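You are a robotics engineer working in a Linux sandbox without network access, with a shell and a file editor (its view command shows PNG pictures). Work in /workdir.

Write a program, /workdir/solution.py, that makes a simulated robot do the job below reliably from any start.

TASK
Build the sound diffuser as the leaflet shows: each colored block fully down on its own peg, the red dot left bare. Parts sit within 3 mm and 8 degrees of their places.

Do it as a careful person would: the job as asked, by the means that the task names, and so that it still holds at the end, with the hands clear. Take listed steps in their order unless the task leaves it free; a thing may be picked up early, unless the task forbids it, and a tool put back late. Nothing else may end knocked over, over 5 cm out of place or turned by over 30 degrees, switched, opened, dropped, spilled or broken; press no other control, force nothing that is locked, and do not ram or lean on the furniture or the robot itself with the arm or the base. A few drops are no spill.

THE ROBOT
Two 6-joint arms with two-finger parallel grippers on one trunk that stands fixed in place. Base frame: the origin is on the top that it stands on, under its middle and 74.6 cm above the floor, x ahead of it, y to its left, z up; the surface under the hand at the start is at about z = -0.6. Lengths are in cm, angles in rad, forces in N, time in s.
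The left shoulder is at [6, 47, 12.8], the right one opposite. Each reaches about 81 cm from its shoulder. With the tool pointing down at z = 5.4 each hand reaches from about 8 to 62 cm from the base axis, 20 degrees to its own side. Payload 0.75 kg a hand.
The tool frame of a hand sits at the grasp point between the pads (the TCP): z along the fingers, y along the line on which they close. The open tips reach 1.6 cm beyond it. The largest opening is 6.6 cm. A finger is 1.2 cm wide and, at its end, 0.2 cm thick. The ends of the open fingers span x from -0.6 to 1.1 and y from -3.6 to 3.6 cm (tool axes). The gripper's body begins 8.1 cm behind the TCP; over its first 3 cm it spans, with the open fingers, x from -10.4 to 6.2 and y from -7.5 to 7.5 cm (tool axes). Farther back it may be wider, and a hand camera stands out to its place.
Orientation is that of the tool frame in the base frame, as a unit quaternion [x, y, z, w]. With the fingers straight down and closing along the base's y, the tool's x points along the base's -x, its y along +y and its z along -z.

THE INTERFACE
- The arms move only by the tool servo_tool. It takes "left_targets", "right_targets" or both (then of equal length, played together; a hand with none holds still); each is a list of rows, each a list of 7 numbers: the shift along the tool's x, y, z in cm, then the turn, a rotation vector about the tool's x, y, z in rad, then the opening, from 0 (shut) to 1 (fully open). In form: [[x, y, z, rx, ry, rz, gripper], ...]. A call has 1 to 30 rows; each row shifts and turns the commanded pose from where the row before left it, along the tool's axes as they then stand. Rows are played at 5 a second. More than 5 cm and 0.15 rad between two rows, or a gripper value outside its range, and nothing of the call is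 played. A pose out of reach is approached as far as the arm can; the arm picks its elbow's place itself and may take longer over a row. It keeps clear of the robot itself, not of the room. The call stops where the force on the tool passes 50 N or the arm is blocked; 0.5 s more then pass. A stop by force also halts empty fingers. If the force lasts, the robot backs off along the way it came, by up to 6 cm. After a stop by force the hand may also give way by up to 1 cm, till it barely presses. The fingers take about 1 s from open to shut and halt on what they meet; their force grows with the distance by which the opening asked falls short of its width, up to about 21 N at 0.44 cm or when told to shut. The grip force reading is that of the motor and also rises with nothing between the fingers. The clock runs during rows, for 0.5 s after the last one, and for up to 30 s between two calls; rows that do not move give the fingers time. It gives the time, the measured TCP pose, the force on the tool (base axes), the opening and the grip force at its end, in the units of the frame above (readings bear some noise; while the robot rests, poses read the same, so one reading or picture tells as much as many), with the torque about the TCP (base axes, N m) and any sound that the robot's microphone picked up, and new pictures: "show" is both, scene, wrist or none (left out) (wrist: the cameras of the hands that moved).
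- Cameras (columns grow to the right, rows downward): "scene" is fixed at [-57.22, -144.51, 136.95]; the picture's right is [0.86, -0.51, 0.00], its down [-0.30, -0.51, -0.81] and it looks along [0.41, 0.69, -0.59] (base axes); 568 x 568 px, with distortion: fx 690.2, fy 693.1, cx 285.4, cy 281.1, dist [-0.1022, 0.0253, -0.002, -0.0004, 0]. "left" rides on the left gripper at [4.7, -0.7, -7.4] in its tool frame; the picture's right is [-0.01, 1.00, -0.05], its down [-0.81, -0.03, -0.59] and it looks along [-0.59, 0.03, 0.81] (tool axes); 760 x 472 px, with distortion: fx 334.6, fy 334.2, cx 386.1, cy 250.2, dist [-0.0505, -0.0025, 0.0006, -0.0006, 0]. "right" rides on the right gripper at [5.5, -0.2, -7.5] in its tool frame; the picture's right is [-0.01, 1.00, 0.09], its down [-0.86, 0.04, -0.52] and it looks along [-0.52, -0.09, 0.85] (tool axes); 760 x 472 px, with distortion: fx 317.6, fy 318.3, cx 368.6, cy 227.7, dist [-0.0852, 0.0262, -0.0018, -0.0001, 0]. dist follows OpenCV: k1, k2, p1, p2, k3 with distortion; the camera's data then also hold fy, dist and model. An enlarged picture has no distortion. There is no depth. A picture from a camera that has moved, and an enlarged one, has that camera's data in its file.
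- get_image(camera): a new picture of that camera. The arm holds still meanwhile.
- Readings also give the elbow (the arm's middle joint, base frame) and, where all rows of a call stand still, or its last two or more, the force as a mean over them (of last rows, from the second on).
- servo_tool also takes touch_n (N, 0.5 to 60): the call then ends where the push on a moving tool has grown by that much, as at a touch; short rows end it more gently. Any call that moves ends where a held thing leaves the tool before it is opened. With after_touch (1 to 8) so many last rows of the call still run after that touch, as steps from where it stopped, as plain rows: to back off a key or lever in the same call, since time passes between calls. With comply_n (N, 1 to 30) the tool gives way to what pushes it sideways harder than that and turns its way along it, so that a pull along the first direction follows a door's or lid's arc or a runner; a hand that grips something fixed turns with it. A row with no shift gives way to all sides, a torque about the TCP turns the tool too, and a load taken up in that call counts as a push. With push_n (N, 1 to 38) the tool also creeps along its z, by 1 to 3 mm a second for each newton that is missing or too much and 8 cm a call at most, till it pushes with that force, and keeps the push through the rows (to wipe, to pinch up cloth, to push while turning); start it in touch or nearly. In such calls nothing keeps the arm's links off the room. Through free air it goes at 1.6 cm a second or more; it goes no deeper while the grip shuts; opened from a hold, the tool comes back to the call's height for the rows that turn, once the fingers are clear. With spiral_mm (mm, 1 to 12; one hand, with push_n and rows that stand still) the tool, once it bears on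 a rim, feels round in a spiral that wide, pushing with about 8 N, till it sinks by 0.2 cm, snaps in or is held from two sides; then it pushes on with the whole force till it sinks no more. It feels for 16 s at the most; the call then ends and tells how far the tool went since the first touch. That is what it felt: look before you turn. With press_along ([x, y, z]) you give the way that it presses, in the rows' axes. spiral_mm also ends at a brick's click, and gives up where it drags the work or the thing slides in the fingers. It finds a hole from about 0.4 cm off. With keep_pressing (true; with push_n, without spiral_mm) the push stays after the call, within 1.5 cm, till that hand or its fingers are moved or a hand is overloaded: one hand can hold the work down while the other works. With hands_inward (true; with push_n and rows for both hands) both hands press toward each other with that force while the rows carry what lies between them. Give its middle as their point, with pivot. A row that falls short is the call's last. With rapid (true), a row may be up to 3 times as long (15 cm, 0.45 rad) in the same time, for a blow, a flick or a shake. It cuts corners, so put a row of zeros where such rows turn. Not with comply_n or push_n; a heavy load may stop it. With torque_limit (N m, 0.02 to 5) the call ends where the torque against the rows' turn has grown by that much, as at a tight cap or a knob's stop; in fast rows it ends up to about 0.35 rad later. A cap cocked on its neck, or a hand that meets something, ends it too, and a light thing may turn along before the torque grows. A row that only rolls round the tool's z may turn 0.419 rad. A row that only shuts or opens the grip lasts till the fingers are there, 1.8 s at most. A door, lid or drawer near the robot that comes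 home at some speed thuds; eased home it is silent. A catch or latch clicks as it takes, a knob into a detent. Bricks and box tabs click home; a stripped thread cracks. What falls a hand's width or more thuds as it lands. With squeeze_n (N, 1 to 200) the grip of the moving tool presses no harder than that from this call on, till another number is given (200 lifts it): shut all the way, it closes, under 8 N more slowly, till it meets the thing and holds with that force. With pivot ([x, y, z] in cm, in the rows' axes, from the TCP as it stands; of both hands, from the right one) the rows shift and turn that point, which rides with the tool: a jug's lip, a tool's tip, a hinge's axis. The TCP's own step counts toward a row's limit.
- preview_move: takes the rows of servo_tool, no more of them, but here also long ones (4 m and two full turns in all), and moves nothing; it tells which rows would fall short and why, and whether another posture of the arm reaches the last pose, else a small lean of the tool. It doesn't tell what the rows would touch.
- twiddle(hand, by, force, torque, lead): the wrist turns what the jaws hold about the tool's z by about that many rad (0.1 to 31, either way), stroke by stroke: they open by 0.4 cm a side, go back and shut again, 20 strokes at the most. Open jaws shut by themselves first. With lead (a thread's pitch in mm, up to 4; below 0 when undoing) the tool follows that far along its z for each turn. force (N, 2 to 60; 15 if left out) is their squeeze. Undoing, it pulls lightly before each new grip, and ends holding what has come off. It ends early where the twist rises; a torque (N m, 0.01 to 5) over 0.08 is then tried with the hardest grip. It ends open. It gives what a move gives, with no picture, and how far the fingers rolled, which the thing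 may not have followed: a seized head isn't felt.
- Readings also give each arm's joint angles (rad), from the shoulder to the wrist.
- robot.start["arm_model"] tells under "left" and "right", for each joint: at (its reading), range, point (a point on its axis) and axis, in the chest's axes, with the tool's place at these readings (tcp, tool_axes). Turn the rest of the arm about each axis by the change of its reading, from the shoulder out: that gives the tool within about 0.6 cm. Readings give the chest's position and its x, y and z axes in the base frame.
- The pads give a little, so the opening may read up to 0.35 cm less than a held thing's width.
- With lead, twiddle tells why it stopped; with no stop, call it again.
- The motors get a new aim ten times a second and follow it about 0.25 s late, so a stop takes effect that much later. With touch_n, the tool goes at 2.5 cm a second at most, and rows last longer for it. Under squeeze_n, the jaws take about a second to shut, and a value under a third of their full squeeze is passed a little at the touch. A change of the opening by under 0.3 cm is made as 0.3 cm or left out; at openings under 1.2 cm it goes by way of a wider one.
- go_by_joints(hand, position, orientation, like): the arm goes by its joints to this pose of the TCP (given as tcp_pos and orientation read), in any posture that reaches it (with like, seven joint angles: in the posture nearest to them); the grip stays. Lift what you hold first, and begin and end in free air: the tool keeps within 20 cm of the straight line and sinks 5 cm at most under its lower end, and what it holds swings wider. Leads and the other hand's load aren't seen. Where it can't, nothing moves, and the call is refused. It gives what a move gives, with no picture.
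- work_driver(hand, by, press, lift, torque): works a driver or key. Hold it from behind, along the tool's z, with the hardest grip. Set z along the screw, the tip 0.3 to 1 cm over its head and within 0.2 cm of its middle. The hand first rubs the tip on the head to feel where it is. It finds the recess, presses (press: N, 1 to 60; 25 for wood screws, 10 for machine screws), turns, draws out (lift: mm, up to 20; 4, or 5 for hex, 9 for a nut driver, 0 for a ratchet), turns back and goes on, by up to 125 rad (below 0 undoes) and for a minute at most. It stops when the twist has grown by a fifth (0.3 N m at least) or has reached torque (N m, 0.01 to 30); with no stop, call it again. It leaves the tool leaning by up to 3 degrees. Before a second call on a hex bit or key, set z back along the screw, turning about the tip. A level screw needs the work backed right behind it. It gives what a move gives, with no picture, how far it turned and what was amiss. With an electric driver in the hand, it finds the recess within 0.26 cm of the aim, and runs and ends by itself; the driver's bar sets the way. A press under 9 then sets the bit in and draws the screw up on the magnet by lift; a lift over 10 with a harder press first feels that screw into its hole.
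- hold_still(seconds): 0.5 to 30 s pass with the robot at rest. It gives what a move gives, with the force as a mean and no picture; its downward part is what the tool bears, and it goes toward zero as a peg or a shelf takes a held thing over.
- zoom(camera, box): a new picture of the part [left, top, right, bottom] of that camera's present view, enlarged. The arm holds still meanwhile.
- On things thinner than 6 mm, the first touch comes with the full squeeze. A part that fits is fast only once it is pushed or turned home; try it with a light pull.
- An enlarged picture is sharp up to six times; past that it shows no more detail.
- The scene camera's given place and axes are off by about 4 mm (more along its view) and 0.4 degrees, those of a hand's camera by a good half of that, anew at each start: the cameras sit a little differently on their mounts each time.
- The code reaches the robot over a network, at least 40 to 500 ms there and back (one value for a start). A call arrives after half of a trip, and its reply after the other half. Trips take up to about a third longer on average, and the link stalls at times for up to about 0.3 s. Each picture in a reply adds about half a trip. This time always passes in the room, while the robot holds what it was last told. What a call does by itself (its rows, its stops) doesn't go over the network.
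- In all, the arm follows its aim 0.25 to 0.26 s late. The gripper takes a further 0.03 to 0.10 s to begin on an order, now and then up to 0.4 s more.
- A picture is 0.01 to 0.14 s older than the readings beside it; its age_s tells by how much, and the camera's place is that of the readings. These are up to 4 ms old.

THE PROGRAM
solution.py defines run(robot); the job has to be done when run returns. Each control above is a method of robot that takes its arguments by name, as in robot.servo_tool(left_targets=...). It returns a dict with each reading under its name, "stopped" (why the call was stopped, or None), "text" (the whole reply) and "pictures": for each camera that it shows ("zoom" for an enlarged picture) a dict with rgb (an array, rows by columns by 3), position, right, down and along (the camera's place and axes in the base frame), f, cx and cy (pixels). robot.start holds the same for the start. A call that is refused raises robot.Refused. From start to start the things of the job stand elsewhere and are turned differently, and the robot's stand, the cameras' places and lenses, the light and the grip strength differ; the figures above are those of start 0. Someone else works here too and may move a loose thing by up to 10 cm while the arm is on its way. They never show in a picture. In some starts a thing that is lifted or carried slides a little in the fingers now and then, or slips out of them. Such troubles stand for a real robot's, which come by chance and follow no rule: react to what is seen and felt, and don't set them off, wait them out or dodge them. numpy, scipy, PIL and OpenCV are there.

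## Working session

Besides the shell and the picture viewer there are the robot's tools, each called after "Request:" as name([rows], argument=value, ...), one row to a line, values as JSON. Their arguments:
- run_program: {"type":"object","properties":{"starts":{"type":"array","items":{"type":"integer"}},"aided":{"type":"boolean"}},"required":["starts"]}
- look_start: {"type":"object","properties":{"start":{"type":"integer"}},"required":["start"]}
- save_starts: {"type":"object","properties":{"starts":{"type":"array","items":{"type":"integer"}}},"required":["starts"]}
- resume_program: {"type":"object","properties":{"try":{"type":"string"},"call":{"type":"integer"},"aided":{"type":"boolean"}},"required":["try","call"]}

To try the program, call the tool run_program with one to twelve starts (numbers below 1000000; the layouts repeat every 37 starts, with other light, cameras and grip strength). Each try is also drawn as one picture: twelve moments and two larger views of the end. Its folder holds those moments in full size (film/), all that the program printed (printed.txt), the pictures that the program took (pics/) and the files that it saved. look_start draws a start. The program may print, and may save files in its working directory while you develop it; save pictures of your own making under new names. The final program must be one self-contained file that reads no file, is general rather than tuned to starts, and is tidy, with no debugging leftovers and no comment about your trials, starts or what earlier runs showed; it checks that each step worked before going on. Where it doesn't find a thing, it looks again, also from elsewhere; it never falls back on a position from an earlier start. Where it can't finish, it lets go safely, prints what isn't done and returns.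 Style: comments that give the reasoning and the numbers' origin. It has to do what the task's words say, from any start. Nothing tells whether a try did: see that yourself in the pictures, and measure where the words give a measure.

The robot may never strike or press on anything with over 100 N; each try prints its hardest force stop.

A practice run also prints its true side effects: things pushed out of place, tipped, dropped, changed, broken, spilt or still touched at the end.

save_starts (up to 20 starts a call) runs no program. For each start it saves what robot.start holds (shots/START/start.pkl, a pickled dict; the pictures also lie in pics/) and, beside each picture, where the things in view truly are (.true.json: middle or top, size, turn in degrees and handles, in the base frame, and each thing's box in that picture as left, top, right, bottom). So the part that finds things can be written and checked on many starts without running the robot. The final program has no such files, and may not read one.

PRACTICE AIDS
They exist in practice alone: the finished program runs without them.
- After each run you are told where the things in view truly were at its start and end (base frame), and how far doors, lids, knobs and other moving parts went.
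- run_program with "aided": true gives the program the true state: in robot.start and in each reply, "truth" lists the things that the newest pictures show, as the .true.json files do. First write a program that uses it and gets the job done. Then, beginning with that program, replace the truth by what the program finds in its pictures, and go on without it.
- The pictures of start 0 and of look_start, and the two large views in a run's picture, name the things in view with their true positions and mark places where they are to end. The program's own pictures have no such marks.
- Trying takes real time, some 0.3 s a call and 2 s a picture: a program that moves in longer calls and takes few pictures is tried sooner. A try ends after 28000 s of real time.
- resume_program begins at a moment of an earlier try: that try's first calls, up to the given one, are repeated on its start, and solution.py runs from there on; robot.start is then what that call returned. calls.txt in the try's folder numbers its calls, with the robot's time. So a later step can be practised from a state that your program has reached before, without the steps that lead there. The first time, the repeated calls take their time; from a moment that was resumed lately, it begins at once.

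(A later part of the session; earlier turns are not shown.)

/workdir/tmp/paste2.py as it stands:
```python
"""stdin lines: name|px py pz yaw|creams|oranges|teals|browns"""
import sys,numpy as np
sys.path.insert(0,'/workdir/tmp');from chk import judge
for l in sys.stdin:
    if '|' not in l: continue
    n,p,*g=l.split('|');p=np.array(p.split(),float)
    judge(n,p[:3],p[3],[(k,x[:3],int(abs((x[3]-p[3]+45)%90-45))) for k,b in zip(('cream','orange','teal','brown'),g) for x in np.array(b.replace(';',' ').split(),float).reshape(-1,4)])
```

```bash
cd /workdir && cp -r src tmp/src_040 && cat > tmp/r040.txt <<'E'
2172|39.7 9.8 1.2 -91|41.7 7.8 3.2 -91;37.6 3.9 3.2 89;33.8 16.0 3.2 -92;45.8 11.7 3.3 89|37.7 11.9 4.4 179;41.9 15.8 4.4 -91;33.7 8.0 4.4 -1;45.5 3.7 4.4 -91|41.6 3.8 5.6 -92;37.6 7.9 5.6 178;33.7 12.0 5.6 -92;45.9 15.7 5.6 -91|37.9 15.9 6.8 -1;41.8 11.8 6.7 89;45.7 7.6 6.8 178
2139|37.9 14.7 0.7 178|31.7 17.0 2.8 -1;39.8 8.3 2.8 -92;35.8 12.7 2.8 88;44.5 20.7 2.8 177|44.1 12.3 4.0 -93;31.4 8.7 4.1 88;40.2 16.7 4.1 88;36.1 21.0 4.1 -3|35.9 16.9 5.3 87;31.6 12.8 5.3 178;40.3 20.9 5.3 -93;44.0 8.1 5.3 -2|35.6 8.4 6.5 88;44.3 16.5 6.5 177;40.0 12.5 6.5 178
2140|40.9 6.4 1.6 -87|43.1 4.4 3.7 -87;39.2 0.1 3.7 92;34.5 12.3 3.7 -87;47.0 8.7 3.7 -177|38.8 8.4 4.9 3;47.4 0.5 4.9 2;42.7 12.7 4.9 -87;34.9 4.0 4.9 -87|34.7 8.1 6.1 -88;46.8 12.8 6.1 -88;43.3 0.2 6.1 -87;38.9 4.3 6.1 -177|43.0 8.5 7.3 92;38.6 12.5 7.3 -177;47.1 4.6 7.3 -87
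2136|36.6 16.9 1.1 -104|43.1 17.4 3.2 166;38.1 14.4 3.2 76;33.0 11.4 3.2 -14;32.1 24.5 3.2 -14|35.1 19.5 4.5 76;30.1 16.5 4.4 -104;40.1 22.4 4.5 -14;41.1 9.4 4.4 76|44.2 21.4 5.6 166;37.1 10.4 5.6 -104;34.1 15.5 5.6 -104;31.1 20.5 5.6 -104|39.1 18.4 6.8 166;42.1 13.4 6.9 -104;36.2 23.5 6.9 166
2137|21.1 13.9 0.9 -93|27.3 15.6 3.0 -93;18.8 7.8 3.0 -3;15.2 20.3 3.1 87;23.0 11.8 3.0 87|14.8 12.1 4.2 -93;23.4 19.9 4.2 177;19.1 16.0 4.2 87;26.9 7.4 4.2 87|27.6 19.7 5.4 -3;22.9 7.6 5.4 -93;19.0 11.9 5.4 177;15.0 16.2 5.4 177|23.2 15.8 6.6 -3;27.1 11.4 6.6 177;19.3 20.1 6.6 88
2138|38.6 11.7 1.1 63|43.5 16.5 3.3 153;31.8 12.8 3.3 153;37.7 14.7 3.3 63;41.4 3.0 3.3 153|39.5 8.8 4.5 152;35.8 20.5 4.5 63;33.7 7.0 4.5 -27;45.4 10.7 4.5 62|39.7 18.5 5.8 153;43.3 6.7 5.8 -27;29.8 9.0 5.8 -27;41.5 12.6 5.8 -27|35.7 10.8 7.1 62;37.5 4.9 7.1 63;33.9 16.6 7.1 153
2141|38.3 12.0 1.3 -111|45.2 11.7 3.6 158;39.5 9.2 3.6 68;34.6 20.6 3.6 -21;33.8 6.7 3.6 -21|31.3 12.4 4.9 -22;42.1 3.4 4.9 -21;42.7 17.4 4.9 -21;37.0 14.9 4.9 159|37.9 5.1 6.2 69;32.9 16.5 6.2 -21;46.8 15.8 6.2 -112;35.4 10.8 6.2 159|43.6 7.6 7.4 69;41.1 13.3 7.4 -21;38.7 19.0 7.4 159
2143|30.8 12.5 1.0 -94|36.9 14.2 3.1 86;28.4 6.6 3.1 87;32.6 10.4 3.1 -4;25.2 18.9 3.1 86|28.9 14.7 4.3 -3;24.6 10.9 4.3 87;33.2 18.4 4.2 87;36.4 6.1 4.3 87|37.2 18.1 5.4 87;28.6 10.7 5.4 86;32.4 6.4 5.4 -94;24.9 14.9 5.4 -3|32.9 14.3 6.6 177;29.2 18.6 6.6 86;36.6 10.2 6.6 -93
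2144|36.7 12.5 1.0 -93|30.9 18.9 3.1 -3;34.3 6.6 3.1 -3;42.9 14.2 3.1 -92;38.6 10.4 3.1 -3|34.8 14.7 4.2 -3;42.4 6.1 4.3 -93;39.0 18.5 4.3 87;30.5 10.8 4.2 86|30.7 14.9 5.4 177;38.4 6.4 5.4 -93;43.1 18.3 5.4 -93;34.6 10.6 5.4 -3|38.8 14.5 6.6 -3;35.0 18.6 6.6 177;42.6 10.2 6.6 177
2146|28.4 12.5 1.1 -95|22.4 19.5 3.3 175;25.7 6.2 3.3 175;35.0 14.2 3.3 175;30.3 10.2 3.3 175|31.1 18.8 4.5 85;34.3 5.5 4.5 87;21.7 10.9 4.5 85;26.4 14.9 4.5 -94|22.1 15.2 5.8 -94;30.0 5.9 5.8 -95;26.0 10.6 5.8 -5;35.3 18.5 5.8 -5|34.7 9.8 7.1 176;26.7 19.2 7.1 -94;30.7 14.4 7.1 -4
2147|33.9 9.9 0.8 172|31.6 8.2 2.8 -8;28.2 12.7 2.8 -98;35.0 3.6 2.8 -98;40.7 15.0 2.8 172|39.5 7.0 4.0 82;27.0 4.7 4.0 172;36.1 11.6 4.0 -8;32.7 16.2 4.0 -98|39.0 3.1 5.2 -99;32.1 12.1 5.2 -98;27.6 8.7 5.2 172;36.7 15.6 5.2 172|31.0 4.2 6.4 82;40.1 11.0 6.3 -98;35.5 7.6 6.4 172
2149|35.8 6.3 1.0 -87|28.7 12.8 3.3 3;33.9 -0.7 3.3 92;38.2 4.1 3.3 -177;42.5 8.9 3.3 -177|43.0 -0.3 4.6 -87;33.4 8.4 4.6 -177;29.1 3.6 4.6 93;37.7 13.3 4.7 3|38.4 -0.6 6.0 -177;42.3 13.4 6.0 3;28.8 8.3 6.0 93;33.6 3.9 5.9 -177|38.0 8.7 7.3 3;33.2 12.9 7.3 3;42.7 4.2 7.3 93
E
sed -n 1,40p tmp/chk.py; python3 tmp/paste2.py < tmp/r040.txt; for d in runs/040_*; do cmp $d/solution.py solution.py; done; grep -n "^import\|^from\|open(" solution.py; grep -n -i "trial\|debug\|start [0-9]\|earlier run\|truth" solution.py
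```

```text
"""end errors from the logged truth of aided runs"""
import sys,pickle,numpy as np
H={"cream":3.5,"orange":6.0,"teal":8.5,"brown":11.0}
def judge(name,p,yaw,B,s=None):
    P=np.array([b[1] for b in B]);best=None
    for s_ in ([s] if s else np.arange(.9,1.1,.002)):
        for dy in (-.4,-.2,0,.2,.4):
            a=np.radians(yaw+dy);R=np.array([[np.cos(a),-np.sin(a)],[np.sin(a),np.cos(a)]]);L=(P[:,:2]-p[:2])@R
            c=np.round(L/(4.3*s_)+1.5);e=np.c_[L-(c-1.5)*4.3*s_,P[:,2]-p[2]-np.array([(0.45+H[b[0]]/2)*s_ for b in B])]
            k=np.minimum(np.linalg.norm(e,axis=1),.4).sum()
            if best is None or k<best[0]: best=(k,c,e,s_)
    _,c,e,s=best;n=np.linalg.norm(e,axis=1);d={tuple(int(x) for x in k):b[0][0].upper() for k,b in zip(c,B)}
    chart=''.join(d.get((i,j),'.') for i in range(4) for j in range(4));i=n.argmax()
    print(name,len(B),chart,'OK' if chart=='CBOTTOBCOTCB.CTO' and n.max()<.3 else 'CHECK','worst %.2f %s%s'%(n.max(),B[i][0],c[i].astype(int)),'maxz %.2f'%e[:,2].max(),'tilt',sorted(b[2] for b in B)[-3:],'top3',np.sort(n)[-3:].round(2))
if __name__=='__main__':
  for run in sys.argv[1:]:
    F,TR=pickle.load(open(f'{run}/more.pkl','rb'));T=max([TR[k] for k in sorted(TR)[-3:]][::-1],key=lambda t:sum('block' in x['name'] for x in t))
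    p=[x for x in T if 'diffuser' in x['name']][0]
    judge(run[5:],np.array(p['centre']),p['yaw'],[(x['name'].split()[0],x['centre'],x['tilt']) for x in T if x['name'].split()[0] in H and 'block' in x['name']],p['size'][0]/19.8)
2172 15 CBOTTOBCOTCB.CTO OK worst 0.12 orange[3 3] maxz 0.04 tilt [1, 1, 1] top3 [0.11 0.12 0.12]
2139 15 CBOTTOBCOTCB.CTO OK worst 0.12 orange[1 1] maxz 0.03 tilt [1, 1, 1] top3 [0.1  0.12 0.12]
2140 15 CBOTTOBCOTCB.CTO OK worst 0.15 brown[1 2] maxz -0.00 tilt [1, 1, 1] top3 [0.1  0.14 0.15]
2136 15 CBOTTOBCOTCB.CTO OK worst 0.11 brown[0 1] maxz 0.07 tilt [0, 0, 0] top3 [0.1  0.11 0.11]
2137 15 CBOTTOBCOTCB.CTO OK worst 0.18 brown[2 3] maxz 0.10 tilt [0, 0, 1] top3 [0.1  0.11 0.18]
2138 15 CBOTTOBCOTCB.CTO OK worst 0.12 teal[1 0] maxz 0.01 tilt [1, 1, 1] top3 [0.1  0.11 0.12]
2141 15 CBOTTOBCOTCB.CTO OK worst 0.12 teal[0 3] maxz 0.07 tilt [1, 1, 1] top3 [0.11 0.11 0.12]
2143 15 CBOTTOBCOTCB.CTO OK worst 0.14 brown[2 3] maxz 0.08 tilt [1, 1, 1] top3 [0.1  0.11 0.14]
2144 15 CBOTTOBCOTCB.CTO OK worst 0.09 cream[3 1] maxz 0.05 tilt [0, 1, 1] top3 [0.09 0.09 0.09]
2146 15 CBOTTOBCOTCB.CTO OK worst 0.11 teal[2 1] maxz 0.01 tilt [1, 1, 2] top3 [0.1  0.11 0.11]
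2147 15 CBOTTOBCOTCB.CTO OK worst 0.12 orange[3 3] maxz 0.04 tilt [0, 0, 1] top3 [0.12 0.12 0.12]
2149 15 CBOTTOBCOTCB.CTO OK worst 0.17 teal[3 2] maxz 0.04 tilt [0, 0, 1] top3 [0.13 0.14 0.17]
12:import itertools
13:from collections import namedtuple
15:import cv2
16:import numpy as np
17:from numpy.linalg import norm
18:from scipy import ndimage
19:from scipy.spatial.transform import Rotation
1039:    places, trials = [body.T for body in world.bodies()], []
1054:        trials.append((share * sound, view.tool, [body.T for body in world.bodies()], fitted))
1058:    share, tool, poses, fitted = max(trials, key=lambda trial: trial[0])
```

View /workdir/runs/040_start2139/film.png

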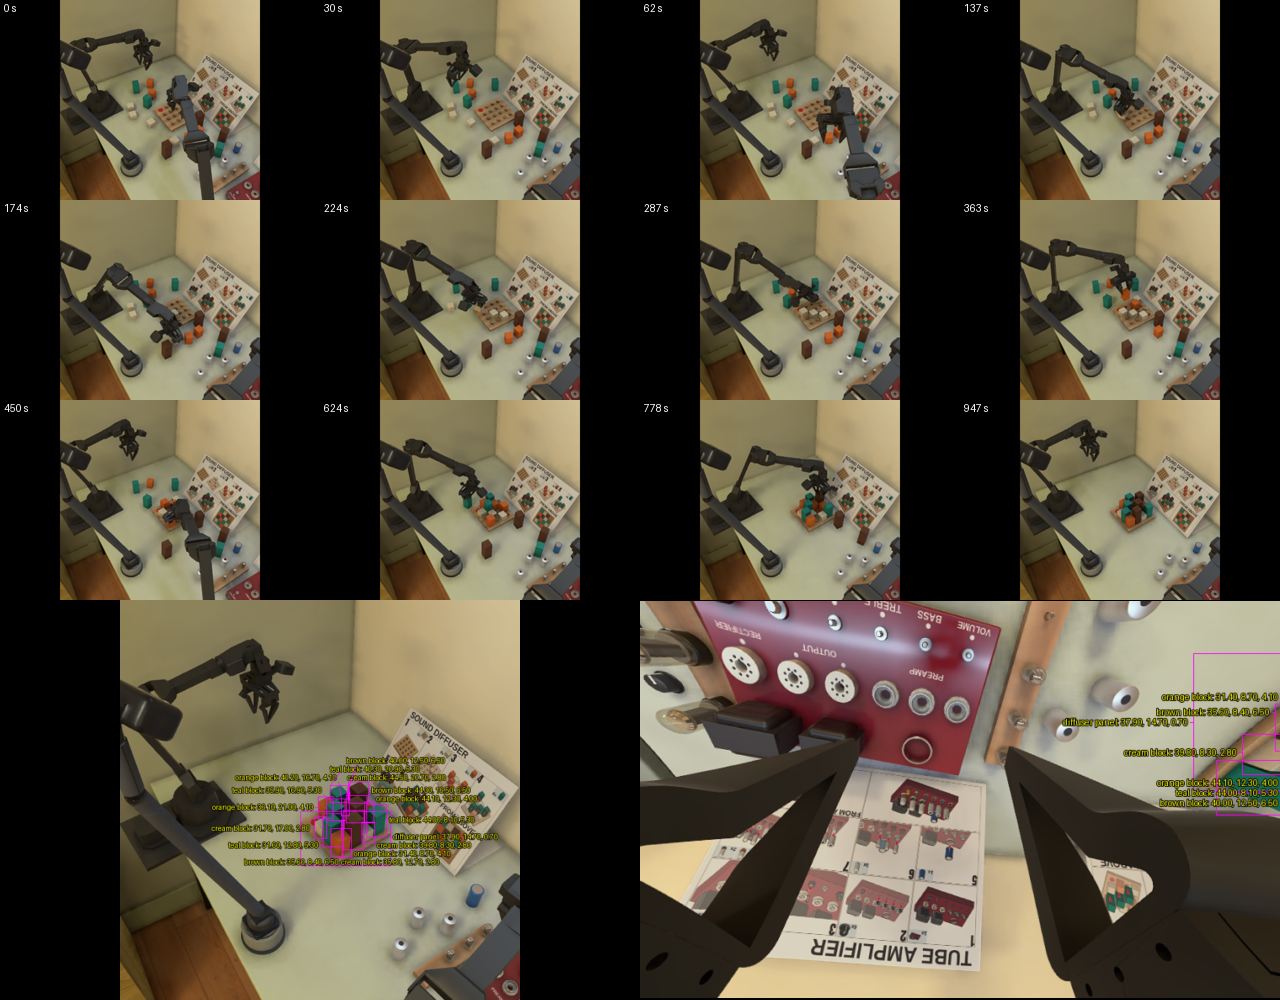

